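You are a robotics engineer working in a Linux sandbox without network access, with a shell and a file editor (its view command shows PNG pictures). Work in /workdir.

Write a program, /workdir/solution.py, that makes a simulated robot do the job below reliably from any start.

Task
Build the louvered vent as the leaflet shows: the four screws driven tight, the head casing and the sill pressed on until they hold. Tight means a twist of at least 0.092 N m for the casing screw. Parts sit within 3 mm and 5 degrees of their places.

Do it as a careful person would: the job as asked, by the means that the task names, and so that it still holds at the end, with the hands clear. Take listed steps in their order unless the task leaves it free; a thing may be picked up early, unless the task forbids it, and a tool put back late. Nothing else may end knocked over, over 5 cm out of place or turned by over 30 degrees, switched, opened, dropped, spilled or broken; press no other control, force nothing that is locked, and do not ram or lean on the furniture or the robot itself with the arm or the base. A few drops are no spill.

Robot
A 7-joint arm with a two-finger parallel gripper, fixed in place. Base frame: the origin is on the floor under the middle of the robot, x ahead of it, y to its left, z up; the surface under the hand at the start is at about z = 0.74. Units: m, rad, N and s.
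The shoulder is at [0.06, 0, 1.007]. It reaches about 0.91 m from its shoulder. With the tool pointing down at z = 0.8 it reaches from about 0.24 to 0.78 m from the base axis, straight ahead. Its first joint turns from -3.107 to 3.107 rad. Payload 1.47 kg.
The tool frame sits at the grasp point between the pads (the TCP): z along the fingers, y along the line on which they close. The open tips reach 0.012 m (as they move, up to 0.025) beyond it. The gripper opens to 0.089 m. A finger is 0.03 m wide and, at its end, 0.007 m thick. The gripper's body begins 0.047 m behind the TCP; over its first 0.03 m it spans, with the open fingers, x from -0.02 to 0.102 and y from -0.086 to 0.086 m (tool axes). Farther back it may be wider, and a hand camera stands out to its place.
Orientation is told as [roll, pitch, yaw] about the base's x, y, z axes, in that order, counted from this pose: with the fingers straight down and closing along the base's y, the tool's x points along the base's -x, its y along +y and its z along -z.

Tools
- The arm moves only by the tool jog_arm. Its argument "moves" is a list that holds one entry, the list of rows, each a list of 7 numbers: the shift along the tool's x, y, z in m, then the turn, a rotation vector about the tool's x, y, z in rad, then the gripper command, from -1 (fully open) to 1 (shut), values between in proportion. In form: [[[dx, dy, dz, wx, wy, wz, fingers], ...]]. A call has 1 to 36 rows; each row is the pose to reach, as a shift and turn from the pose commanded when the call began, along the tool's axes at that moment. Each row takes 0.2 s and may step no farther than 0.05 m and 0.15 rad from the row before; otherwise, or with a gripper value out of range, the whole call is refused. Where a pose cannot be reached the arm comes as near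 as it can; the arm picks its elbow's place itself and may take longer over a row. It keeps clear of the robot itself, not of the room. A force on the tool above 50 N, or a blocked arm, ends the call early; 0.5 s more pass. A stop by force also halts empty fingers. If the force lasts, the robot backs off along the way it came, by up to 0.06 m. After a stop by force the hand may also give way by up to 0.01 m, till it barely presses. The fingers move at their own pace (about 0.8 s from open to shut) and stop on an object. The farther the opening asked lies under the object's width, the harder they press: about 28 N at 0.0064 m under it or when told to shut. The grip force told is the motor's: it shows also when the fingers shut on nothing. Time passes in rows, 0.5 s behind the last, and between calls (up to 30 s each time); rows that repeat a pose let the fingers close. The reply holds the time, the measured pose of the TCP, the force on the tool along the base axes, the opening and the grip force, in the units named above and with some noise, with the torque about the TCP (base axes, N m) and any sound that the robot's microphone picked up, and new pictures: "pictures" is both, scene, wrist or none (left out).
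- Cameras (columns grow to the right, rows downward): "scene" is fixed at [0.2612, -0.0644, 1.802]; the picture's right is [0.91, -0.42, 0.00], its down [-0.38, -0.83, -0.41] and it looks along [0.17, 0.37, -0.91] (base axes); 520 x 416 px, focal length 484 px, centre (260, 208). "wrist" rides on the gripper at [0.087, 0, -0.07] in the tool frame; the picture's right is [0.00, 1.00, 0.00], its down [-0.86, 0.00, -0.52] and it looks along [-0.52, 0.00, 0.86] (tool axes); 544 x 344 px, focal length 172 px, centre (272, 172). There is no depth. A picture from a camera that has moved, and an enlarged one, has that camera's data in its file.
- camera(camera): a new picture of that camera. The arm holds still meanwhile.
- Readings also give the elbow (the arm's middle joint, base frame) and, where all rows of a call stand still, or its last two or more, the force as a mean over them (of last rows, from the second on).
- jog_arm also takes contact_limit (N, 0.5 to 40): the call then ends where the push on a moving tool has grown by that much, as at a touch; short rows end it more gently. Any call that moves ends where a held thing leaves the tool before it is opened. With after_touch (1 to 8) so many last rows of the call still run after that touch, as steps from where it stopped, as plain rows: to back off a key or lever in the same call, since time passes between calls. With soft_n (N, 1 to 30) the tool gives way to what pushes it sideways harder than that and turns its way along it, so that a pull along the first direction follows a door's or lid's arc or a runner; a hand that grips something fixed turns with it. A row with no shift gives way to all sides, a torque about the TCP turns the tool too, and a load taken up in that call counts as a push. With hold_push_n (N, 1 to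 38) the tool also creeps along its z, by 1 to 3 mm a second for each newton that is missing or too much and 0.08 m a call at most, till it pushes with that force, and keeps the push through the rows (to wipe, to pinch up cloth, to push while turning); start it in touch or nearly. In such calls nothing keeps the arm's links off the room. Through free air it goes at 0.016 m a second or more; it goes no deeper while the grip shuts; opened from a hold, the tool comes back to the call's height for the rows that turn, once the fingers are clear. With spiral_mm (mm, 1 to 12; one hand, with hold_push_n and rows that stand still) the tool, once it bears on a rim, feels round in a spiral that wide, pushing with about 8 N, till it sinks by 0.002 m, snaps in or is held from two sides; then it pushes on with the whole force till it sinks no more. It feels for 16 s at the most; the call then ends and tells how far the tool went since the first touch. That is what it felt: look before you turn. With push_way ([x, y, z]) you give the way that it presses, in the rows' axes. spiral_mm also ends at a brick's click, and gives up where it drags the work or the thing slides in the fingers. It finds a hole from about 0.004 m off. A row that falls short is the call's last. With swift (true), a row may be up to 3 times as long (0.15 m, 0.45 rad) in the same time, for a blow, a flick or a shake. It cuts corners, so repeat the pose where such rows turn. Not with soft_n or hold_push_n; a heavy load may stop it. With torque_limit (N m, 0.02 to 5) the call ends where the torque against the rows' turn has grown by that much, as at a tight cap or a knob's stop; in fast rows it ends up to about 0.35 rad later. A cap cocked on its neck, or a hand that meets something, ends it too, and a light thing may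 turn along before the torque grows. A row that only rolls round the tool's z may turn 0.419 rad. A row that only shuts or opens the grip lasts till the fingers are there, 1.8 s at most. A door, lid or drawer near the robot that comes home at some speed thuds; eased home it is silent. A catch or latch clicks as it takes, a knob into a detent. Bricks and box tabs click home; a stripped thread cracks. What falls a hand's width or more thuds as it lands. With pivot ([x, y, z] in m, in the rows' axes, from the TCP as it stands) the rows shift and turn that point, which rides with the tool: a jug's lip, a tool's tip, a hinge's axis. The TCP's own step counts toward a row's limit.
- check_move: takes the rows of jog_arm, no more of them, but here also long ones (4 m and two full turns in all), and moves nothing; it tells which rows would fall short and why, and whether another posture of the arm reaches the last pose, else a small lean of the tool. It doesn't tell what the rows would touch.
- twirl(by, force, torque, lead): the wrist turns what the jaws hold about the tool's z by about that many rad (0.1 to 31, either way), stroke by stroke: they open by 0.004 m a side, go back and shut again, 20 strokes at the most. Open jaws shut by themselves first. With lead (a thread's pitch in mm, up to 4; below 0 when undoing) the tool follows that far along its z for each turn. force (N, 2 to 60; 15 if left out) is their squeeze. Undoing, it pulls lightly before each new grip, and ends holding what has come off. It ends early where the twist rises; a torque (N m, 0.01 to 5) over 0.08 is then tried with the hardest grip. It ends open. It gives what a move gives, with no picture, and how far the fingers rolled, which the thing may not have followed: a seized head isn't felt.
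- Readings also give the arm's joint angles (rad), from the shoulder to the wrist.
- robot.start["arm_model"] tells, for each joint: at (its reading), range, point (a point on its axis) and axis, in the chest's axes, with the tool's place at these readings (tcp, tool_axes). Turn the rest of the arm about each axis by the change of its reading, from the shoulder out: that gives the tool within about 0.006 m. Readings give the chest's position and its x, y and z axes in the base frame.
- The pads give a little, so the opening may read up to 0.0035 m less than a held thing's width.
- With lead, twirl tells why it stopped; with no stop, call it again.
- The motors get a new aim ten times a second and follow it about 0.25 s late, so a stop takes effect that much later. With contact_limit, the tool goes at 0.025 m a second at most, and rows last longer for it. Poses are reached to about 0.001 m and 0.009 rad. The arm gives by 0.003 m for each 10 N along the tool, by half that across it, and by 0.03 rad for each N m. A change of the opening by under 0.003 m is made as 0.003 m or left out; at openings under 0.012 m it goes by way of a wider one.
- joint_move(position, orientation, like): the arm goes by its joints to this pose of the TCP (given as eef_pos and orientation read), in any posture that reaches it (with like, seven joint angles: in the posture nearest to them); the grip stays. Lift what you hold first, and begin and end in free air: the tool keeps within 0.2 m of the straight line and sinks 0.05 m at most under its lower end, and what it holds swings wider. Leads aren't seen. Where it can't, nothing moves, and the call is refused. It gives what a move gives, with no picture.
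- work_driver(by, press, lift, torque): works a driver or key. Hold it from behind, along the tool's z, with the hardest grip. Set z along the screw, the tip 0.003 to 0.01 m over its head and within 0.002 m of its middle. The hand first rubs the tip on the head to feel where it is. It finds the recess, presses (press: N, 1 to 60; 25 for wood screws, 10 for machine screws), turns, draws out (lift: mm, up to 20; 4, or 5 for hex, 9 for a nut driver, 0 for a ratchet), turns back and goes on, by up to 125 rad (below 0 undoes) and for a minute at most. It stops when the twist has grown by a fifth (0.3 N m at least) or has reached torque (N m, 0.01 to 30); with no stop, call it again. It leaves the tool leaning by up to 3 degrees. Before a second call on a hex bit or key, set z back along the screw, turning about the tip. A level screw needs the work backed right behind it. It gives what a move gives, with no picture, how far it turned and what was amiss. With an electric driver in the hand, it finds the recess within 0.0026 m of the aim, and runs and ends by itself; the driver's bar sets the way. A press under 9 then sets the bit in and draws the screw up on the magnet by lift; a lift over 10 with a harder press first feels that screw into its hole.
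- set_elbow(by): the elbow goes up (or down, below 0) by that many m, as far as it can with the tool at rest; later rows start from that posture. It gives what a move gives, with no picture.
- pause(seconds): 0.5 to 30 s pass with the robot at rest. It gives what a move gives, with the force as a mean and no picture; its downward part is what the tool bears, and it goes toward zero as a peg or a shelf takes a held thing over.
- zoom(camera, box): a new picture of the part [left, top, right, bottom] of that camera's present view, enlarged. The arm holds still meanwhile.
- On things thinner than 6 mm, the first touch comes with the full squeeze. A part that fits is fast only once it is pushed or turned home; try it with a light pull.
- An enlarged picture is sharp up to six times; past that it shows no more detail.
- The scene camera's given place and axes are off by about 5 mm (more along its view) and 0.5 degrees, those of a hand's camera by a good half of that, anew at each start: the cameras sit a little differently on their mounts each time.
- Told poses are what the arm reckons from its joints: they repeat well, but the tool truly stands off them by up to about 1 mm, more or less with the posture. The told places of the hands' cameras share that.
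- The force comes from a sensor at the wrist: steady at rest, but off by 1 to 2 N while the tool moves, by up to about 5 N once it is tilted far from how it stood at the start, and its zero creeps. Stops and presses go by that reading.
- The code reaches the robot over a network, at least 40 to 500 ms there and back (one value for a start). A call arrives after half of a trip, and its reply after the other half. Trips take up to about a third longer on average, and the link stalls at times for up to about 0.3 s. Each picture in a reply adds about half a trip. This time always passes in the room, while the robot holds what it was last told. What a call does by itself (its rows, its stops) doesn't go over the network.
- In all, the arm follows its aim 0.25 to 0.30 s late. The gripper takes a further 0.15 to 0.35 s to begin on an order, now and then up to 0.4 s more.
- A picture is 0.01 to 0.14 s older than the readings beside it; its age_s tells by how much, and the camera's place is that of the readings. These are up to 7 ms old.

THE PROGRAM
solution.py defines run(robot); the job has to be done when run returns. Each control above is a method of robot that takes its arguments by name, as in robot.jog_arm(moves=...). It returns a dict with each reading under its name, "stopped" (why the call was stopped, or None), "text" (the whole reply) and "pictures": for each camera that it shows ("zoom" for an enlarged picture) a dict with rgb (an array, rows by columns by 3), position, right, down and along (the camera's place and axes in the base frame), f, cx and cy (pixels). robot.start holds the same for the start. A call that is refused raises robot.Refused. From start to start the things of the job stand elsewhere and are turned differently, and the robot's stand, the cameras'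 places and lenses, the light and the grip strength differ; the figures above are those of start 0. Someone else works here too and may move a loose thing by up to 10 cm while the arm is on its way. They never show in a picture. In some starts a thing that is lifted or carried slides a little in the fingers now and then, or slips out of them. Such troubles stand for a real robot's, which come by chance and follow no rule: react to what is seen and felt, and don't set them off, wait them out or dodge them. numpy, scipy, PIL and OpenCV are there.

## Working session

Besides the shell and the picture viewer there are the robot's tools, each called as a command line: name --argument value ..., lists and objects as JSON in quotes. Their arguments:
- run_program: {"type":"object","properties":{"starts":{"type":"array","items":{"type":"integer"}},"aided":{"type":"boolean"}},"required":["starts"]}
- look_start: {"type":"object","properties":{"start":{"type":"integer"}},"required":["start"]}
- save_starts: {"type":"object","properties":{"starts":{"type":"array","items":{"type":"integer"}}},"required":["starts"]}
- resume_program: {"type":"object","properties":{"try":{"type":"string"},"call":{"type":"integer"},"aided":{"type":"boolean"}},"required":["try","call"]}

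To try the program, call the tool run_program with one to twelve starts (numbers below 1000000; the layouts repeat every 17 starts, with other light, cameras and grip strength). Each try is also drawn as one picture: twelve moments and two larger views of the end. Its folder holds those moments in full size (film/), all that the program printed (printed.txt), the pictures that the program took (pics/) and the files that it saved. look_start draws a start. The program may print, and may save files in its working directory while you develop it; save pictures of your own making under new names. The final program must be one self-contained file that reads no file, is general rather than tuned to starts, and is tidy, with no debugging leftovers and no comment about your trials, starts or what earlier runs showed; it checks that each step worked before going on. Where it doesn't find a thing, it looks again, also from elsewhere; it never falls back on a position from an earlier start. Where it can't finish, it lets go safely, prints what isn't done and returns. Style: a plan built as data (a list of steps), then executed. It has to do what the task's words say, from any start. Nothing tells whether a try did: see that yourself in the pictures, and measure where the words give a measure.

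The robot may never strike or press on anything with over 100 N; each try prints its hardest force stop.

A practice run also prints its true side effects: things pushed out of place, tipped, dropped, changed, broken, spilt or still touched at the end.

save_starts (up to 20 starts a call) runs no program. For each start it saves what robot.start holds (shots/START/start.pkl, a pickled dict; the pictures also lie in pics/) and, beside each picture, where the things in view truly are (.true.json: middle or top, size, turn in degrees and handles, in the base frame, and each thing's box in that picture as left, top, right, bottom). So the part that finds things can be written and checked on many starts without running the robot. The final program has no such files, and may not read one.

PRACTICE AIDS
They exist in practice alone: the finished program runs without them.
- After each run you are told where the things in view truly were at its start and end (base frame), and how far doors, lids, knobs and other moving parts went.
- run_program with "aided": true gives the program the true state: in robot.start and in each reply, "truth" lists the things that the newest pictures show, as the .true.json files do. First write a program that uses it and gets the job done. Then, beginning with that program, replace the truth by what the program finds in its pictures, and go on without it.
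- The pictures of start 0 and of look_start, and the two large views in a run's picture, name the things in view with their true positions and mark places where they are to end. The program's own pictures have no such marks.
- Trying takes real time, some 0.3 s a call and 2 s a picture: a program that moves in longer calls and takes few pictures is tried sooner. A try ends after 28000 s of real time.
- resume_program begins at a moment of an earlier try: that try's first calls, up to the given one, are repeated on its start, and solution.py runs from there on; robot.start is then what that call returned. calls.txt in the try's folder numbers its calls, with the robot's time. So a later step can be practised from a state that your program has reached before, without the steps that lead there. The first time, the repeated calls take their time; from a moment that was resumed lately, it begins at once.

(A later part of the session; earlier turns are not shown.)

```bash
cd /workdir/dev; wc -l p*.py; cat p3_vision.py
```

```text
   338 p1_core.py
   146 p2_parts.py
   409 p3_vision.py
   464 p4_room.py
  1069 p5_job.py
  2426 total


# ---------------------------------------------------------------- pictures

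def camera_of(picture):
    return Pose(picture["position"], np.column_stack([picture["right"], picture["down"], picture["along"]]))


def tones(rgb):
    red, green, blue = np.log(cv2.GaussianBlur(rgb.astype(np.float32), (0, 0), 0.7) + 4).transpose(2, 0, 1)
    return np.dstack([red - green, blue - green, green])


def table_tone(rgb):
    """The commonest tone among the greenish pixels."""
    pixels = tones(rgb).reshape(-1, 3)
    pixels = pixels[(pixels[:, 0] < -0.02) & (pixels[:, 0] + pixels[:, 1] < -0.15) & (pixels[:, 2] > 3.8)]
    if len(pixels) < 2000:
        raise Trouble("the table is not in view")
    tone = np.median(pixels, 0)
    for _ in range(5):
        tone = np.median(pixels[np.linalg.norm(pixels[:, :2] - tone[:2], axis=1) < 0.06], 0)
    return tone


def nudge(pose, change):
    """A pose shifted along and turned about its own axes."""
    return pose @ Pose(change[:3], turn(change[3:]))


class View:
    """A picture, with the means to find things in it."""

    def __init__(self, picture, correction, table, hand=()):
        self.rgb, self.told = picture["rgb"], camera_of(picture)
        self.camera = self.told @ correction
        self.f, self.centre = picture["f"], np.array([picture["cx"], picture["cy"]]) - 0.5
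        self.tones = tones(self.rgb) - np.float32(table)
        self.depth = np.full(self.rgb.shape[:2], 9.0, np.float32)
        self.open = np.zeros(self.rgb.shape[:2], np.float32)
        self.open[4:-4, 4:-4] = 1
        for corners in hand:
            cv2.fillConvexPoly(self.open, cv2.convexHull(np.int32(self.project(corners))), 0)

    def project(self, points, camera=None):
        local = (camera or self.camera).local(points)
        return self.centre + self.f * local[..., :2] / np.maximum(local[..., 2:], 1e-3)

    def shows(self, points):
        """Which of the points lie in the picture, and not behind the hand or a known thing."""
        points = np.atleast_2d(points)
        pixels = self.project(points)[None]
        before = self.camera.local(points)[:, 2] < self.sample(self.depth, pixels)[0] + 3 * MM
        return before & (self.sample(self.open, pixels)[0] > 0.9)

    def pixel_size(self, points):
        return self.camera.local(points)[..., 2] / self.f

    def ray(self, pixel):
        """The way in which a pixel looks, per metre of depth."""
        return np.insert((pixel - self.centre) / self.f, 2, 1, axis=-1) @ self.camera.R.T

    def at_height(self, pixel, z):
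        ray = self.ray(pixel)
        return self.camera.p + ray * (z - self.camera.p[2]) / ray[2]

    def likeness(self, material):
        """How much each pixel looks like a material, from 0 to 1. A burnt-out colour is only a bound."""
        if material.startswith("not "):
            return 1 - self.likeness(material[4:])
        tone, hue, light = MATERIALS[material]
        off = (self.tones - np.float32(tone)) / np.float32([hue, hue, light])
        off[..., 0] = np.where(self.rgb[..., 0] > 243, np.maximum(off[..., 0], 0), off[..., 0])
        off[..., 1] = np.where(self.rgb[..., 1] > 243, np.minimum(off[..., 1], 0), off[..., 1])
        return np.exp(-0.5 * (off ** 2).sum(-1))

    @staticmethod
    def sample(image, pixels, border=cv2.BORDER_CONSTANT):
        return cv2.remap(image, pixels.astype(np.float32), None, cv2.INTER_LINEAR, borderMode=border)

    def flatten(self, image, middle, span, step):
        """An image as seen from straight above, on the level of a point, and the points of its cells."""
        ticks = np.arange(-int(span / step), int(span / step) + 1) * step
        points = middle + ticks[None, :, None] * X + ticks[:, None, None] * Y
        blur = 0.4 * step / max(self.pixel_size(middle), 1e-6)
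        if 0.5 < blur < 10:
            image = cv2.GaussianBlur(image, (0, 0), blur)
        return self.sample(image, self.project(points)), points

    def _flat_likeness(self, material, middle, span, step):
        """A likeness from above. "not ..." is anything but that material, "thin ..." its narrow stretches."""
        kind, _, name = material.rpartition(" ")
        flat = self.flatten(self.likeness(name), middle, span, step)[0]
        if kind == "thin":
            disc = cv2.getStructuringElement(cv2.MORPH_ELLIPSE, (2 * int(5 * MM / step) + 1,) * 2)
            return flat - cv2.morphologyEx(cv2.blur(flat, (3, 3)), cv2.MORPH_OPEN, disc)
        return -flat if kind == "not" else flat

    def search(self, faces, middle, span, step, count=1, spacing=0.03):
        """The best (score, pose) for a set of top faces that lie on the level of middle."""
        flats = [self._flat_likeness(material, middle + height * MM * Z, span, step)
                 for material, height, _, _ in faces]
        points = self.flatten(self.tones, middle, span, step)[1]
        radius = max(np.linalg.norm(np.vstack(outlines), axis=1).max() + margin * MM
                     for _, _, outlines, margin in faces)
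        half = int(radius / step) + 2
        best, best_yaw = np.full(flats[0].shape, -9.0), np.zeros(flats[0].shape)
        for yaw in np.linspace(0, 2 * np.pi, int(np.clip(3 * radius / step, 36, 120)), endpoint=False):
            score = 0
            for flat, (_, _, outlines, margin) in zip(flats, faces):
                inside = np.zeros((2 * half + 1, 2 * half + 1), np.uint8)
                for outline in outlines:
                    corners = outline @ turn(Z * yaw)[:2, :2].T / step + half
                    cv2.fillPoly(inside, [np.int32(corners * 16 + 0.5)], 1, shift=4)
                around = (cv2.distanceTransform(1 - inside, cv2.DIST_L2, 3) <= margin * MM / step) & (inside == 0)
                score = score + cv2.filter2D(flat, -1, np.float32(inside / inside.sum() - around / around.sum()),
                                             borderType=cv2.BORDER_CONSTANT) / len(faces)
            best_yaw[score > best] = yaw
            best = np.maximum(best, score)
        found = []
        for _ in range(count):
            cell = np.unravel_index(best.argmax(), best.shape)
            found.append((best[cell], Pose.flat(*points[cell], best_yaw[cell])))
            best[np.linalg.norm(points - points[cell], axis=-1) < spacing] = -9
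        return found

    def _outline(self, part, pose):
        """For each piece and hole: its material, points on its outline, and the way out of the material."""
        rims = [(*piece, 1) for piece in part.pieces] + [(*hole, -1) for hole in part.holes]
        pixels = [self.project(pose @ corners) for _, corners, _ in rims]
        hulls = [cv2.convexHull(np.float32(p), returnPoints=False).ravel() for p in pixels]
        for i, (material, corners, side) in enumerate(rims):
            points, normals = [], []
            for a, b in zip(hulls[i], np.roll(hulls[i], -1)):
                way = pixels[i][b] - pixels[i][a]
                length = np.linalg.norm(way)
                count = int(np.clip(length / 5, 1, 300))
                points.append(corners[a] + np.outer((np.arange(count) + 0.5) / count, corners[b] - corners[a]))
                normals.append(np.tile(side * np.array([way[1], -way[0]]) / max(length, 1e-9), (count, 1)))
            points, normals = np.vstack(points), np.vstack(normals)
            keep = self.shows(pose @ points)
            for j, (other, _) in enumerate(part.pieces):
                if j != i and side > 0 and (other == material or j > i):
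                    rim = np.float32(pixels[j][hulls[j]])
                    keep &= [cv2.pointPolygonTest(rim, tuple(p), True) < -1 for p in self.project(pose @ points)]
            if keep.any():
                yield material, points[keep], normals[keep]

    def _falls(self, likeness, pixels, normals, reach):
        """Where the likeness falls most along each normal (px), and by how much."""
        ticks = np.arange(-reach - 4, reach + 5)
        profile = self.sample(likeness, pixels[:, None] + ticks[:, None] * normals[:, None], cv2.BORDER_REPLICATE)
        fall = ndimage.correlate1d(profile, [0.2, 0.4, 0.4, 0, -0.4, -0.4, -0.2], axis=1)[:, 3:-3]
        ticks, rows = ticks[3:-3], np.arange(len(fall))
        peak = 1 + (fall * (1 - 0.3 * (ticks / reach) ** 2))[:, 1:-1].argmax(1)
        left, middle, right = (fall[rows, peak + k] for k in (-1, 0, 1))
        between = np.clip(0.5 * (right - left) / np.maximum(2 * middle - left - right, 1e-3), -1, 1)
        return ticks[peak] + between, middle

    def edges(self, part, pose, within):
        """For points on a part's outline: their normals, where their edges show, the pixel size, the contrast."""
        for material, points, normals in self._outline(part, pose):
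            pixels, scale = self.project(pose @ points), self.pixel_size(pose @ points)
            offsets, falls = self._falls(self.likeness(material), pixels, normals,
                                         int(np.clip(max(within, MM) / np.median(scale), 3, 60)))
            yield points, normals, pixels + offsets[:, None] * normals, scale, falls

    def fit(self, part, pose, play, reach):
        return fit_outline([self], part, pose, play, reach)

    def hole(self, place, diameter, reach):
        """The pixel of a dark round hole in a level face, near a place; None if there is none."""
        step, radius = diameter / 24, 12
        flat, points = self.flatten(np.exp(self.tones[..., 2]), place, reach + diameter, step)
        ticks = np.arange(-2 * radius, 2 * radius + 1)
        apart = np.hypot(ticks[None], ticks[:, None])
        inner, outer = apart < 0.75 * radius, (apart > 1.2 * radius) & (apart < 1.6 * radius)
        rim = cv2.erode(cv2.blur(flat, (5, 5)), np.uint8(outer))
        contrast = rim - cv2.filter2D(flat, -1, np.float32(inner / inner.sum()))
        contrast = contrast[2 * radius:-2 * radius, 2 * radius:-2 * radius]
        row, column = np.unravel_index(contrast.argmax(), contrast.shape)
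        window = np.s_[row:row + len(ticks), column:column + len(ticks)]
        bright, dark = np.median(flat[window][outer]), np.median(flat[window][inner])
        if contrast.max() < 0.2 * bright or dark >= 0.65 * bright:
            return None
        weight = np.clip(2 * (bright - flat[window]) / (bright - dark) - 0.5, 0, 1) * (apart < 1.4 * radius)
        if not 0.6 < weight.sum() / (np.pi * radius ** 2) < 1.35:
            return None
        return self.project(np.tensordot(weight, points[window], 2) / weight.sum())

    def point(self, side, place, *reaches):
        """The tip of an upright pointed bar on the level of a place, and how clearly it shows.

        side: the bar's outline, by height above the tip and half width.
        reaches: how far from the place to search, along the line of sight and across it.
        """
        sight = place - self.camera.p
        step, way = 0.2 * MM, unit(sight * (1, 1, 0))
        side = side * (sight @ way, -sight[2]) / (-sight[2] - side[:, :1])
        half = int(side.max() / step) + 1
        along, across = (np.arange(-int(reach / step) - half, int(reach / step) + half + 1) * step for reach in reaches)
        points = place + along[:, None, None] * way + across[None, :, None] * np.cross(Z, way)
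        flat = np.exp(self.sample(self.tones[..., 2], self.project(points), cv2.BORDER_REPLICATE))
        slope = np.clip(np.gradient(flat, axis=1) / (0.05 * np.percentile(flat, 80)), -1, 1)
        scores = []
        for sign, start in product((1, -1), range(len(side) - 1)):
            line = np.zeros((2 * half + 1, 2 * half + 1), np.float32)
            cv2.line(line, *np.int32(side[start:start + 2, ::-1] * (sign, 1) / step + half + 0.5), 1, 2)
            scores.append(cv2.filter2D(sign * slope, -1, line / line.sum()))
        score = (np.mean(scores, 0) + np.min(scores, 0))[half:-half, half:-half].ravel() / 2
        points = points[half:-half, half:-half].reshape(-1, 3)
        score *= self.shows(points)
        best = np.argmax(score - 5 * np.linalg.norm(points - place, axis=1))
        return points[best], score[best]


def fit_outline(views, part, pose, play, reach):
    """Fit a part's outline, found within reach (m). play: how far it may be off in each of six ways.

    The outline may show a little swollen or shrunk. Gives the pose, and the share that was found
    of those stretches of the outline that tell the worst seen way.
    """
    play = np.array(play, float)
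    free = np.flatnonzero(play)
    amounts, start = np.zeros(len(free) + 1), pose

    def posed(amounts):
        change = np.zeros(6)
        change[free] = amounts[:-1] * play[free]
        return nudge(start, change)

    def misses(amounts):
        trial = posed(amounts)
        pixels = np.vstack([view.project(trial @ points) for view, (points, *_) in found])
        return (((pixels - targets) * normals).sum(1) + 0.5 * amounts[-1]) * scale / slack

    for within in (reach, 0.7 * reach, 0.4 * reach, 0.2 * reach, 0):
        found = [(view, edges) for view in views for edges in view.edges(part, pose, within)]
        if not found:
            return start, 0.0
        _, normals, targets, scale, falls = map(np.concatenate, zip(*(edges for _, edges in found)))
        slack = np.maximum(np.maximum(0.3 * within, 0.3 * MM), 0.7 * scale)
        weight = np.clip(falls / 0.3 - 0.3, 0, 1)
        amounts = least_squares(lambda a: np.r_[misses(a) * weight, a], amounts, loss="cauchy").x
        pose = posed(amounts)
    met = (np.abs(misses(amounts)) < 2.5) & (falls > 0.2)
    telling = [((misses(amounts + 0.01 * way) - misses(amounts)) / 0.01) ** 2 for way in np.eye(len(amounts))[:-1]]
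    return pose, min(say @ met / (say.sum() + 1) for say in telling)


class Lookout:
    """Finds a bar-shaped part in any pose, from several views of it among known things."""

    WAYS = 8

    def __init__(self, views, part, room, alike):
        """alike: how the names of the known things of the part's colour begin."""
        self.views, self.part, self.maps = views, part, []
        for view in views:
            view.depth = room.depths(view, "")
            twins = cv2.dilate(np.uint8(room.depths(view, alike) < view.depth + MM), np.ones((5, 5), np.uint8))
            self.maps.append(self._evidence(view, twins))
            view.open *= 1 - twins
        self.spots, self.axes, self.areas = [], [], []
        for axis in range(3):
            ticks = [np.linspace(-half, half, 3 + 2 * int(half / 0.007))[1::2] for half in part.half]
            ticks[axis] = [part.half[axis]]
            face = np.stack(np.meshgrid(*ticks), -1).reshape(-1, 3)
            self.spots += list(face)
            self.axes += [axis] * len(face)
            self.areas += [part.half.prod() / part.half[axis] / len(face)] * len(face)
        self.spots, self.areas = np.float32(self.spots), np.float32(self.areas) / sum(self.areas)
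        rim = [(part.half * np.roll((along, side, -side), axis), np.eye(3)[axis])
               for axis in range(3) for side in (1, -1)
               for along in np.linspace(-1, 1, 1 + 2 * int(part.half[axis] / 0.006))[1::2]]
        self.rim, self.runs = np.float32(rim).transpose(1, 0, 2)

    def _evidence(self, view, twins):
        """How much each pixel speaks for the part, and how near it is to an unexplained edge of each direction."""
        like = np.clip(3 * sum(view.likeness(material) for material, _ in self.part.pieces) - 0.3, 0, 1)
        bends = np.abs(cv2.Laplacian(1 / view.depth, -1))
        due = cv2.dilate(np.uint8(bends > 2e-3), np.ones((5, 5), np.uint8))
        slopes = [np.int16(100 * cv2.Sobel(view.tones, -1, *order)) for order in ((1, 0), (0, 1))]
        edges = cv2.Canny(*slopes, 20, 40, L2gradient=True) > 0
        plain = 1 - cv2.dilate(np.uint8(edges), np.ones((7, 7), np.uint8))
        steps = cv2.dilate(np.uint8(bends > 0.05), np.ones((3, 3), np.uint8))
        gain = 2 * like - 2 + np.where(twins, steps * plain, 1)
        edges &= (due == 0) & (cv2.dilate(like, np.ones((5, 5), np.uint8)) > 0.5)
        across, down = (np.float32(slope) for slope in slopes)
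        angle = np.arctan2((2 * across * down).sum(-1), (across ** 2 - down ** 2).sum(-1))
        near = []
        for way in range(self.WAYS):
            along = edges & (np.cos(angle - 2 * np.pi * way / self.WAYS) < -0.8)
            near.append(np.exp(-cv2.distanceTransform(np.uint8(~along), cv2.DIST_L2, 3) / 4) * view.open)
        return np.float32(gain * view.open), np.vstack(near)

    def scores(self, centres, turns):
        """How well each of many poses of the part's middle accounts for the pictures."""
        total = 0
        for view, (gain, near) in zip(self.views, self.maps):
            eye = np.einsum("pi,pij->pj", view.camera.p - centres, turns)
            into = (view.camera.R.T @ turns).transpose(0, 2, 1)

            def shown(points):
                local = points * np.sign(eye)[:, None] @ into + view.camera.local(centres)[:, None]
                pixels = view.centre + view.f * local[..., :2] / local[..., 2:]
                return local, pixels, local[..., 2] < view.sample(view.depth, pixels) + 3 * MM

            local, pixels, seen = shown(self.spots)
            facing = np.abs(eye / np.linalg.norm(eye, axis=1, keepdims=True))[:, self.axes]
            total += (view.sample(gain, pixels) * seen * facing * (0.3 / local[..., 2]) ** 2) @ self.areas
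            local, pixels, seen = shown(self.rim)
            runs = self.runs @ into
            runs = runs[..., :2] - runs[..., 2:] * local[..., :2] / local[..., 2:]
            ways = np.round(np.arctan2(runs[..., 1], runs[..., 0]) / np.pi * self.WAYS) % self.WAYS
            pixels[..., 1] += ways * len(gain)
            total += (view.sample(near, pixels) * seen * np.linalg.norm(runs, axis=-1)).mean(1)
        return total / len(self.views)

    def find(self, spot, span, barred, guesses=()):
        """The best pose within a span of a spot on the table, and its score. Some guesses are tried too.

        barred tells at which of some places the part's middle cannot be.
        """
        random = np.random.default_rng()
        centres = spot + random.uniform((-span, -span, 0), (span, span, 0.09), (30000, 3))
        turns = Rotation.from_quat(random.normal(size=(30000, 4))).as_matrix()
        best = np.argsort(barred(centres) - self.scores(centres, turns))[:500]
        centres = np.array([*centres[best], *(pose @ self.part.middle for pose in guesses)])
        turns = np.array([*turns[best], *(pose.R for pose in guesses)])
        arms = np.linalg.norm(self.part.half * (1 - np.eye(3)), axis=1)
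        for count, step in zip(np.geomspace(len(centres), 8, 45).astype(int), np.geomspace(0.015, 0.0005, 45)):
            change = random.normal(size=(len(centres), 16, 6)) * (random.random((len(centres), 16, 6)) < 0.6) * step
            change[:, 0] = 0
            spins = Rotation.from_rotvec(change[..., 3:].reshape(-1, 3) / arms).as_matrix().reshape(-1, 16, 3, 3)
            centres, turns = centres[:, None] + change[..., :3], turns[:, None] @ spins
            places = centres.reshape(-1, 3)
            scores = (self.scores(places, turns.reshape(-1, 3, 3)) - barred(places)).reshape(-1, 16)
            rows = np.argsort(-scores.max(1))[:count]
            centres, turns = centres[rows, scores[rows].argmax(1)], turns[rows, scores[rows].argmax(1)]
        return Pose(centres[0], turns[0]) @ Pose(-self.part.middle), scores.max()


class Eye:
    """The camera on the hand."""

    def __init__(self, arm):
        self.arm = arm
        picture = arm.robot.start["pictures"]["wrist"]
        self.mount = arm.tool.inv() @ camera_of(picture)
        self.f, self.centre = picture["f"], np.array([picture["cx"], picture["cy"]])
        self.size = np.array(picture["rgb"].shape[1::-1])
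        self.correction, self.table = Pose(), None

    def _view(self, picture):
        hand = [self.arm.tool @ corners for corners in hand_blocks(self.arm.gap)]
        return View(picture, self.correction, self.table, hand)

    def whole(self):
        picture = self.arm.robot.camera(camera="wrist")["pictures"]["wrist"]
        if self.table is None:
            self.table = table_tone(picture["rgb"][:self.size[1] // 2])
        return self._view(picture)

    def look(self, points, margin=0.01):
        """A picture of some points and a margin round them, as large as it can be."""
        local = (self.arm.tool @ self.mount @ self.correction).local(np.atleast_2d(points))
        depth = np.maximum(local[:, 2:], 0.02)
        pixels, rim = self.centre + self.f * local[:, :2] / depth, self.f * margin / depth
        low, high = np.clip((pixels - rim).min(0), 0, self.size), np.clip((pixels + rim).max(0), 0, self.size)
        half = self.size / 2 * np.clip(((high - low) / self.size).max(), 1 / 6, 0.999)
        middle = np.clip((low + high) / 2, half, self.size - half)
        box = [float(edge) for edge in (*(middle - half), *(middle + half))]
        return self._view(self.arm.robot.zoom(camera="wrist", box=box)["pictures"]["zoom"])

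    def aimed(self, target, yaw, slant, distance):
        """The tool's pose for seeing a target, clear of the fingers; the sight slants toward the yaw."""
        sight = np.sin(slant) * heading(yaw) - np.cos(slant) * Z
        axes = axes_from(sight, np.cross(heading(yaw), Z)) @ turn(-8 * DEG * X)
        return Pose(target - distance * sight, axes) @ self.mount.inv()

    @staticmethod
    def locate(sightings, frame):
        """The frame's pose on the table from (view, hole, pixel) sightings, and the worst miss."""
        def misses(values):
            pose = nudge(frame, np.r_[values[:2], 0, 0, 0, values[2]])
            return np.concatenate([(view.project(pose @ hole) - pixel) * view.pixel_size(frame @ hole) / MM
                                   for view, hole, pixel in sightings])

        answer = least_squares(misses, np.zeros(3), x_scale=0.005)
        return nudge(frame, np.r_[answer.x[:2], 0, 0, 0, answer.x[2]]), np.abs(answer.fun).max() * MM

    def calibrate(self, sightings, frame):
        """Find the camera's true mounting and the frame's pose from (view, hole, pixel) sightings."""
        play = np.array([4 * MM] * 3 + [0.006] * 3)

        def unpack(values):
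            shift = np.r_[values[6:9], 0, 0, values[9]]
            return nudge(Pose(), values[:6]), nudge(frame, shift)

        def misses(values):
            correction, pose = unpack(values)
            return np.concatenate([(view.project(pose @ hole, view.told @ correction) - pixel)
                                   * view.pixel_size(frame @ hole) / (0.3 * MM)
                                   for view, hole, pixel in sightings] + [values[:6] / play])

        answer = least_squares(misses, np.zeros(10), loss="soft_l1", x_scale=0.005)
        self.correction, pose = unpack(answer.x)
        return pose, 0.3 * MM * np.median(np.abs(answer.fun[:-6]))
```

```bash
cd /workdir/dev; cat t76.py; cat wrap.py; cat lg.py; cat mk.py; cat ed.py
```

```text
__name__='x'; exec(open('/workdir/dev/lg.py').read())
np.set_printoptions(precision=2,suppress=True,linewidth=200)
def sightings(name):
    r=Run(name); out=[]
    k=[k for k in r.saved if k.startswith('@')][0]; j=state(name,k); Q={e['n']:e for e in r.of('q')}
    for e in r.of('hole'):
        if e['pixel'] is None: continue
        P=json.load(open(r.file[e['n']][:-3]+'json'))
        H=SCREW_HOLES-HOLE_SHADE*Z
        h=H[np.argmin(np.linalg.norm(j.frame@H-e['place'],axis=1))]
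        t,pts,ax=j.arm.model.forward(Q[e['n']]['q'])
        out.append((Pose(*e['told']),P['f'],np.array([P['cx'],P['cy']])-0.5,h,e['pixel'],pts,ax))
    return out,j.frame
def fit(S,frame,sig,fs=0):
    play=np.r_[[4*MM]*3,[0.006]*3]
    def res(v):
        cor=nudge(Pose(),v[:6]); fr=nudge(frame,np.r_[v[6:9],0,0,v[9]]); dq=v[10:17]
        o=[]
        for told,f,c,h,px,pts,ax in S:
            w=dq@ax; t=Pose(told.p+dq@np.cross(ax,told.p-pts),turn(w)@told.R)
            l=(t@cor).local(fr@h); xy=l[:2]/l[2]*(1+v[17])
            o.append((c+f*xy-px)*l[2]/f/(0.3*MM))
        return np.concatenate(o+[v[:6]/play,dq/sig,[v[17]/(fs or 1e-6)]])
    a=least_squares(res,np.zeros(18),loss='soft_l1',x_scale=0.005)
    return a.x,a.fun[:-14].reshape(-1,2)*0.3,nudge(frame,np.r_[a.x[6:9],0,0,a.x[9]])
for name in sys.argv[1:]:
    S,fr=sightings(name); print(len(S))
    for n in (27,54):
      for sig,fs in ((1e-6,0),(0.002,0),(0.02,0),(0.02,0.02)):
        x,f,p=fit(S[:n],fr,sig,fs); print(name[4:],n,sig,'miss %.2f rms %.2f'%(np.median(abs(f)),np.sqrt((f**2).mean())),x[:3]*1000,x[3:6]*1000,'dq',x[10:17]*1000,'f%.2f'%(x[17]*100),p.p*1000)


# ======== debug wrapper (not part of the final program)
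import pickle, time, copyreg, os
np.set_printoptions(precision=1, suppress=True, linewidth=200)
LOG=[]; TXT=[]; STATE={}
def note(*a):
    TXT.append(f'[{Proxy.n}] '+' '.join(str(x) for x in a))
_print=print
def print(*a):
    a=[str(x)[:90] for x in a]
    if 'job' in STATE: SAVED[f'@{Proxy.n}']=(Proxy.n,flat_state(STATE['job']))
    note('PRINT',*a); _print(f'[{Proxy.n}]',*a)
class Proxy:
    n=0; last=None; truth=None
    def __init__(s,r): s._r=r; s.start=r.start; s.Refused=r.Refused
    def __getattr__(s,name):
        f=getattr(s._r,name)
        def call(**k):
            r=f(**k); Proxy.n+=1; Proxy.last=r
            if name in('zoom','camera'): Proxy.truth=r.get('truth')
            else:
                heard=[l for l in r['text'].split('\n') if l.startswith('heard')]
                if r.get('stopped') or heard or 'hold_push_n' in k or STATE.get('verbose'): note('   ',name,{a:b for a,b in k.items() if a not in('moves','push_way')},'stop:',(r.get('stopped') or '').replace('the force on the tool changed by as much as was asked; the commanded pose now lies on the row\'s line, as far along as the tool got','touch'),heard,'F',r.get('force'),'M',r.get('moment'),'gap',r.get('finger_gap'),'z',r['eef_pos'][2])
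            return r
        return call
def PP(p): return (p.p,p.R)
def vinfo(v): return dict(n=v.n,cam=PP(v.camera),told=PP(v.told),table=v.table_,hand=v.hand_,truth=v.truth)
_vi=View.__init__
def vi(s,picture,correction,table,hand=()):
    _vi(s,picture,correction,table,hand); s.n=Proxy.n; s.table_=table; s.hand_=hand; s.truth=Proxy.truth
    LOG.append(dict(kind='view',step=STATE.get('what'),**vinfo(s)))
View.__init__=vi
def uv(p):
    j=STATE['job']; return ((j.frame.local(p) if j.frame else p)*1000)
_fit=View.fit
def fit(s,part,pose,play,reach):
    out,share=_fit(s,part,pose,play,reach); d=pose.inv()@out
    note('   fit',part.name,'share %.2f'%share,'at',uv(out.p),'d',d.p*1000,np.degrees(turn_of(d.R)))
    LOG.append(dict(kind='fit',step=STATE.get('what'),part=part.name,pose=PP(pose),out=PP(out),play=play,reach=reach,share=share,held=STATE['job'].part is part,**vinfo(s)))
    return out,share
View.fit=fit
_search=View.search
def search(s,faces,middle,span,step,count=1,spacing=0.03):
    r=_search(s,faces,middle,span,step,count,spacing)
    note('   search',faces[0][0],[('%.2f'%a,*np.round(uv(p.p)[:2]).astype(int).tolist()) for a,p in r])
    LOG.append(dict(kind='search',step=STATE.get('what'),faces=faces,middle=middle,span=span,stepsize=step,found=[(a,PP(p)) for a,p in r],**vinfo(s)))
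    return r
View.search=search
_hole=View.hole
def hole(s,place,diameter,reach):
    r=_hole(s,place,diameter,reach)
    note('   hole',None if r is None else uv(s.at_height(r,place[2])))
    LOG.append(dict(kind='hole',step=STATE.get('what'),place=place,diameter=diameter,reach=reach,pixel=r,**vinfo(s)))
    return r
View.hole=hole
_cal=Eye.calibrate
def cal(s,*a):
    r=_cal(s,*a); note('   cal',s.correction.p*1000,np.degrees(turn_of(s.correction.R))*10,'frame',r[0].p*1000,'%.2f'%np.degrees(r[0].yaw),'miss %.2f'%(r[1]*1000)); return r
Eye.calibrate=cal
_follow=Arm.follow
def follow(s,poses,*a,**k):
    r=_follow(s,poses,*a,**k)
    if r and 'contact_limit' not in k and 'hold_push_n' not in k:
        note('   FOLLOW',r,'q',np.round(s.q*100),'want',np.round(s.model.posture(poses[-1])*100) if s.model.posture(poses[-1]) is not None else None,'off',s.tool.gap_to(poses[-1]),s.reply['text'][:200].replace('\n',' | '))
    return r
Arm.follow=follow
_unwind=Arm.unwind
def unwind(s):
    q=s.q; t=s.reply.get('t'); _unwind(s); note('   UNWIND',q,s.q,'took',s.reply['t']-(t or 0))
Arm.unwind=unwind
_feel=Worker.feel
def feel(s,goal,*a,**k):
    r=_feel(s,goal,*a,**k); note('   feel short %.1f'%(r*1000),'tcp',uv(s.arm.tool.p),'q',s.arm.q); return r
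Worker.feel=feel
_shut=Worker.shut_on
def shut(s,part,*a):
    r=_shut(s,part,*a); note('   shut',part.name,r,'%.1f'%(s.arm.gap*1000),'tool z',np.round(s.frame.R.T@s.arm.tool.z*100)); return r
Worker.shut_on=shut
def held_truth(s,tag):
    LOG.append(dict(kind='held',tag=tag,n=Proxy.n,part=s.part.name,tool=PP(s.arm.tool),hold=PP(s.hold),step=STATE.get('what'),gap=s.arm.gap))
    pose=s.arm.tool@s.hold; c=pose@((s.part.bulk.min(0)+s.part.bulk.max(0))/2)
    ts=[t for t in Proxy.truth or [] if s.part.name.split()[-1].replace('screw','casing screw') in t['name'] and 'centre' in t]
    if ts:
        t=min(ts,key=lambda t:np.linalg.norm(c-t['centre']))
        if np.linalg.norm(c-t['centre'])<0.06: note('   TRUTH',tag,s.part.name,'d(tool)',s.arm.tool.R.T@(t['centre']-c)*1000,'tilt',t.get('tilt'),'exp %.0f'%np.degrees(np.arccos(min(1,pose.z[2]))),'dyaw %.0f'%((t['yaw']-np.degrees(pose.yaw)+45)%90-45),'gap %.1f'%(s.arm.gap*1000))
_travel=Worker.travel
def travel(s,goal):
    _travel(s,goal)
    if s.part and AIDED(): s.eye.look(s.arm.tool@s.hold@s.part.corners,0.02); held_truth(s,'refit')
Worker.travel=travel
def AIDED(): return 'truth' in STATE['robot'].start
_shut2=Worker.shut_on
def shut2(s,part,*a):
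    r=_shut2(s,part,*a)
    if r and AIDED(): s.eye.look(s.arm.tool@s.hold@part.corners,6*MM); held_truth(s,'shut')
    return r
Worker.shut_on=shut2
PARTS={k:v for k,v in list(globals().items()) if isinstance(v,Part)}
class Pk(pickle.Pickler):
    def persistent_id(s,o):
        for k,v in PARTS.items():
            if o is v: return k
        if isinstance(o,Proxy): return 'robot'
        if isinstance(o,type) and o.__name__ in globals() and o.__module__==Pose.__module__: return o.__name__
        if isinstance(o,View): return 'none'
class Un(pickle.Unpickler):
    def persistent_load(s,k): return STATE['robot'] if k=='robot' else None if k=='none' else globals()[k]
def flat_state(o):
    if isinstance(o,Part): return ('#part',[k for k,v in PARTS.items() if v is o][0])
    if isinstance(o,Proxy): return ('#robot',)
    if isinstance(o,View): return None
    if type(o).__name__ in ('Pose','Arm','Eye','Room','Job','Kinematics'):
        return ('#obj',type(o).__name__,{k:flat_state(v) for k,v in o.__dict__.items() if not(type(o).__name__=='Eye' and k=='arm') and k not in('reply','faults')})
    if isinstance(o,defaultdict): return ('#dd',[(flat_state(k),flat_state(v)) for k,v in o.items()])
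    if type(o).__name__=='Ground': return None
    if isinstance(o,dict): return ('#dict',[(flat_state(k),flat_state(v)) for k,v in o.items()])
    if isinstance(o,list): return [flat_state(v) for v in o]
    if isinstance(o,tuple): return ('#tuple',[flat_state(v) for v in o])
    return o
def unflat(o):
    if isinstance(o,list): return [unflat(v) for v in o]
    if isinstance(o,tuple):
        if o[0]=='#part': return PARTS[o[1]]
        if o[0]=='#robot': return STATE['robot']
        if o[0]=='#dd': return defaultdict(list,{unflat(k):unflat(v) for k,v in o[1]})
        if o[0]=='#dict': return {unflat(k):unflat(v) for k,v in o[1]}
        if o[0]=='#tuple': return tuple(unflat(v) for v in o[1])
        x=object.__new__(globals()[o[1]]); x.__dict__.update({k:unflat(v) for k,v in o[2].items()}); return x
    return o
SAVED={}
_carry=carry_out
def carry_out(job,step):
    STATE['job']=job; STATE['what']=step[0]
    SAVED[step[0]]=(Proxy.n,flat_state(job))
    note('==',step[0],'t',job.arm.reply.get('t'))
    if step[0]==STOP: raise SystemExit
    return _carry(job,step)
_run=run
def run(robot):
    global PLAN,Job
    robot=STATE['robot']=Proxy(robot)
    if RESUME:
        what,n,state=pickle.loads(RESUME); Proxy.n=n
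        job=unflat(state); job.faults=(Trouble,robot.Refused); job.eye.arm=job.arm; job.arm.reply={'text':'','stopped':None}; job.arm.__dict__.setdefault('sounds',[])
        PLAN=PLAN[[s[0] for s in PLAN].index(what):]
        cls=Job; job.room.put('frame',job.frame,*FRAME_BOXES)
        for k,v in EXTRA.items(): job.__dict__.setdefault(k,v)
        cls.__new__=lambda c,*a:job; cls.__init__=lambda s,*a:None
    try: _run(robot)
    except SystemExit: print('exit')
    finally:
        open('log.txt','w').write('\n'.join(TXT)+'\n'); pickle.dump((LOG,SAVED),open('log.pkl','wb'))
EXTRA={'groove_shift':0.0004,'tight':set(),'unloaded':None,'source':None,'astray':{},'tried':[],'driver_yaw':None}
import sys,glob,json,pickle,time; sys.path.insert(0,'/workdir/dev')
from u import *
for f in sorted(glob.glob('/workdir/dev/p[0-9]_*.py')): exec(open(f).read())
np.set_printoptions(precision=1,suppress=True,linewidth=200)
PARTS={v.name:v for v in list(globals().values()) if isinstance(v,Part)}
class Run:
    def __init__(s,name):
        s.d=sorted(glob.glob(f'/workdir/runs/{name}*'),key=len)[0]; s.log,s.saved=pickle.load(open(s.d+'/log.pkl','rb'))
        fs=sorted([f for f in glob.glob(s.d+'/pics/*.png') if not f.split('/')[-1].startswith('000')],key=lambda f:int(f.split('/')[-1].split('_')[0]))
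        vs=[e for e in s.log if e['kind']=='view']; s.file=dict(zip([e['n'] for e in vs],fs[len(fs)-len(vs):])); s.views={e['n']:e for e in vs}
    def view(s,n):
        e=s.views[n]; f=s.file[n]; P=json.load(open(f[:-3]+'json')); P['rgb']=np.array(Image.open(f).convert('RGB'))
        return View(P,Pose(*e['told']).inv()@Pose(*e['cam']),e['table'],e['hand'])
    def of(s,kind,**k): return [e for e in s.log if e['kind']==kind and all(e.get(a)==b for a,b in k.items())]
    def truth(s,n,name): return [t for t in s.views[n]['truth'] or [] if name in t['name']]
    def pic(s,n):
        v=s.view(n); im=v.rgb.copy()
        for e in s.log:
            if e['n']!=n: continue
            if e['kind']=='fit':
                draw(v,PARTS[e['part']],Pose(*e['out']),im); cv2.putText(im,'%.2f'%e['share'],(4,34),0,0.5,(255,255,0),1)
            if e['kind']=='hole' and e['pixel'] is not None: cv2.drawMarker(im,tuple(np.int32(e['pixel']+0.5)),(255,0,255),0,7)
            if e['kind']=='search':
                for a,p in e['found']:
                    q=np.int32(v.project(Pose(*p)@(e['faces'][0][1]*MM*Z))); cv2.circle(im,tuple(q),9,(255,0,255),1); cv2.putText(im,'%.2f'%a,tuple(q+8),0,0.4,(255,255,0),1)
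        cv2.putText(im,f"{n} {s.views[n]['step']}",(4,16),0,0.5,(255,255,0),1)
        return im
def draw(v,part,pose,im=None,col=(255,0,255)):
    im=v.rgb.copy() if im is None else im
    for m,p,n in v._outline(part,pose):
        for q in v.project(pose@p): cv2.circle(im,(int(round(q[0])),int(round(q[1]))),0,col,-1)
    return im
if __name__=='__main__' and len(sys.argv)>2:
    import os
    ims=[]
    for a in sys.argv[2:]:
        if '_' in a: r=Run(a)
        elif '-' in a: lo,hi=map(int,a.split('-')); ims+=[r.pic(n) for n in r.views if lo<=n<=hi]
        else: ims.append(r.pic(int(a)))
    sheet(ims,'/workdir/pics/a.png',int(sys.argv[1]),float(os.environ.get('S',1)))
def unflat(o):
    if isinstance(o,list): return [unflat(v) for v in o]
    if isinstance(o,tuple):
        if o[0]=='#part': return globals()[o[1]]
        if o[0]=='#robot': return None
        if o[0]=='#dd': return defaultdict(list,{unflat(k):unflat(v) for k,v in o[1]})
        if o[0]=='#dict': return {unflat(k):unflat(v) for k,v in o[1]}
        if o[0]=='#tuple': return tuple(unflat(v) for v in o[1])
        x=object.__new__(globals()[o[1]]); x.__dict__.update({k:unflat(v) for k,v in o[2].items()}); return x
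    return o
def state(run,step):
    j=unflat(Run(run).saved[step][1]); j.eye.arm=j.arm; return j
def why(j,pose,gap,skip=()):
    q=j.arm.model.posture(pose)
    if q is None: return 'unreachable'
    pts,rad=j._spheres(pose,q,gap); names=[n for n in j.room.things if not n.startswith(tuple(skip))]
    c={n:j.room.clearance(pts,rad,[m for m in j.room.things if not n.startswith(m)]) for n in names}
    n=min(c,key=c.get); return f'ease {j.arm.model.ease(q):.2f} {n} {c[n]*1000:.0f} q {q}'
"""mk.py [final] | [stop=STEP] [from=RUNDIR:STEP]"""
import sys,pickle,glob
src=''.join(open(f).read() for f in sorted(glob.glob('/workdir/dev/p[0-9]_*.py')))
a=dict((x.split('=',1)+[''])[:2] for x in sys.argv[1:])
if 'final' in a:
    import re; src=re.sub(r'(?m)^ *(note\(|LOG\.append\().*\n','',src)
else:
    src+=open('/workdir/dev/wrap.py').read()
    res=None
    if 'from' in a:
        d,what,*stp=a['from'].split(':'); d=glob.glob(f'/workdir/runs/{d}*')[0]
        n,state=pickle.load(open(d+'/log.pkl','rb'))[1][what]; res=pickle.dumps(((stp or [what])[0],n,state)); print('resume',d,'call',n)
    src+=f'STOP={a.get("stop")!r}\nRESUME={res!r}\n'
    if 'extra' in a: src+=open(a['extra']).read()
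open('/workdir/solution.py','w').write(src); compile(src,'s','exec')
def sub(f,a,b):
    f={'1':'p1_core.py','2':'p2_parts.py','3':'p3_vision.py','4':'p4_room.py','5':'p5_job.py'}.get(str(f),f); f='/workdir/dev/'+f
    s=open(f).read(); assert s.count(a)==1,(f,s.count(a),a); open(f,'w').write(s.replace(a,b))
def between(f,a,b,new):
    f={'1':'p1_core.py','2':'p2_parts.py','3':'p3_vision.py','4':'p4_room.py','5':'p5_job.py'}.get(str(f),f); f='/workdir/dev/'+f
    s=open(f).read(); assert s.count(a)==1,(f,s.count(a),a); i=s.index(a); k=s.index(b,i+1) if b else len(s); open(f,'w').write(s[:i]+new+s[k:])
```

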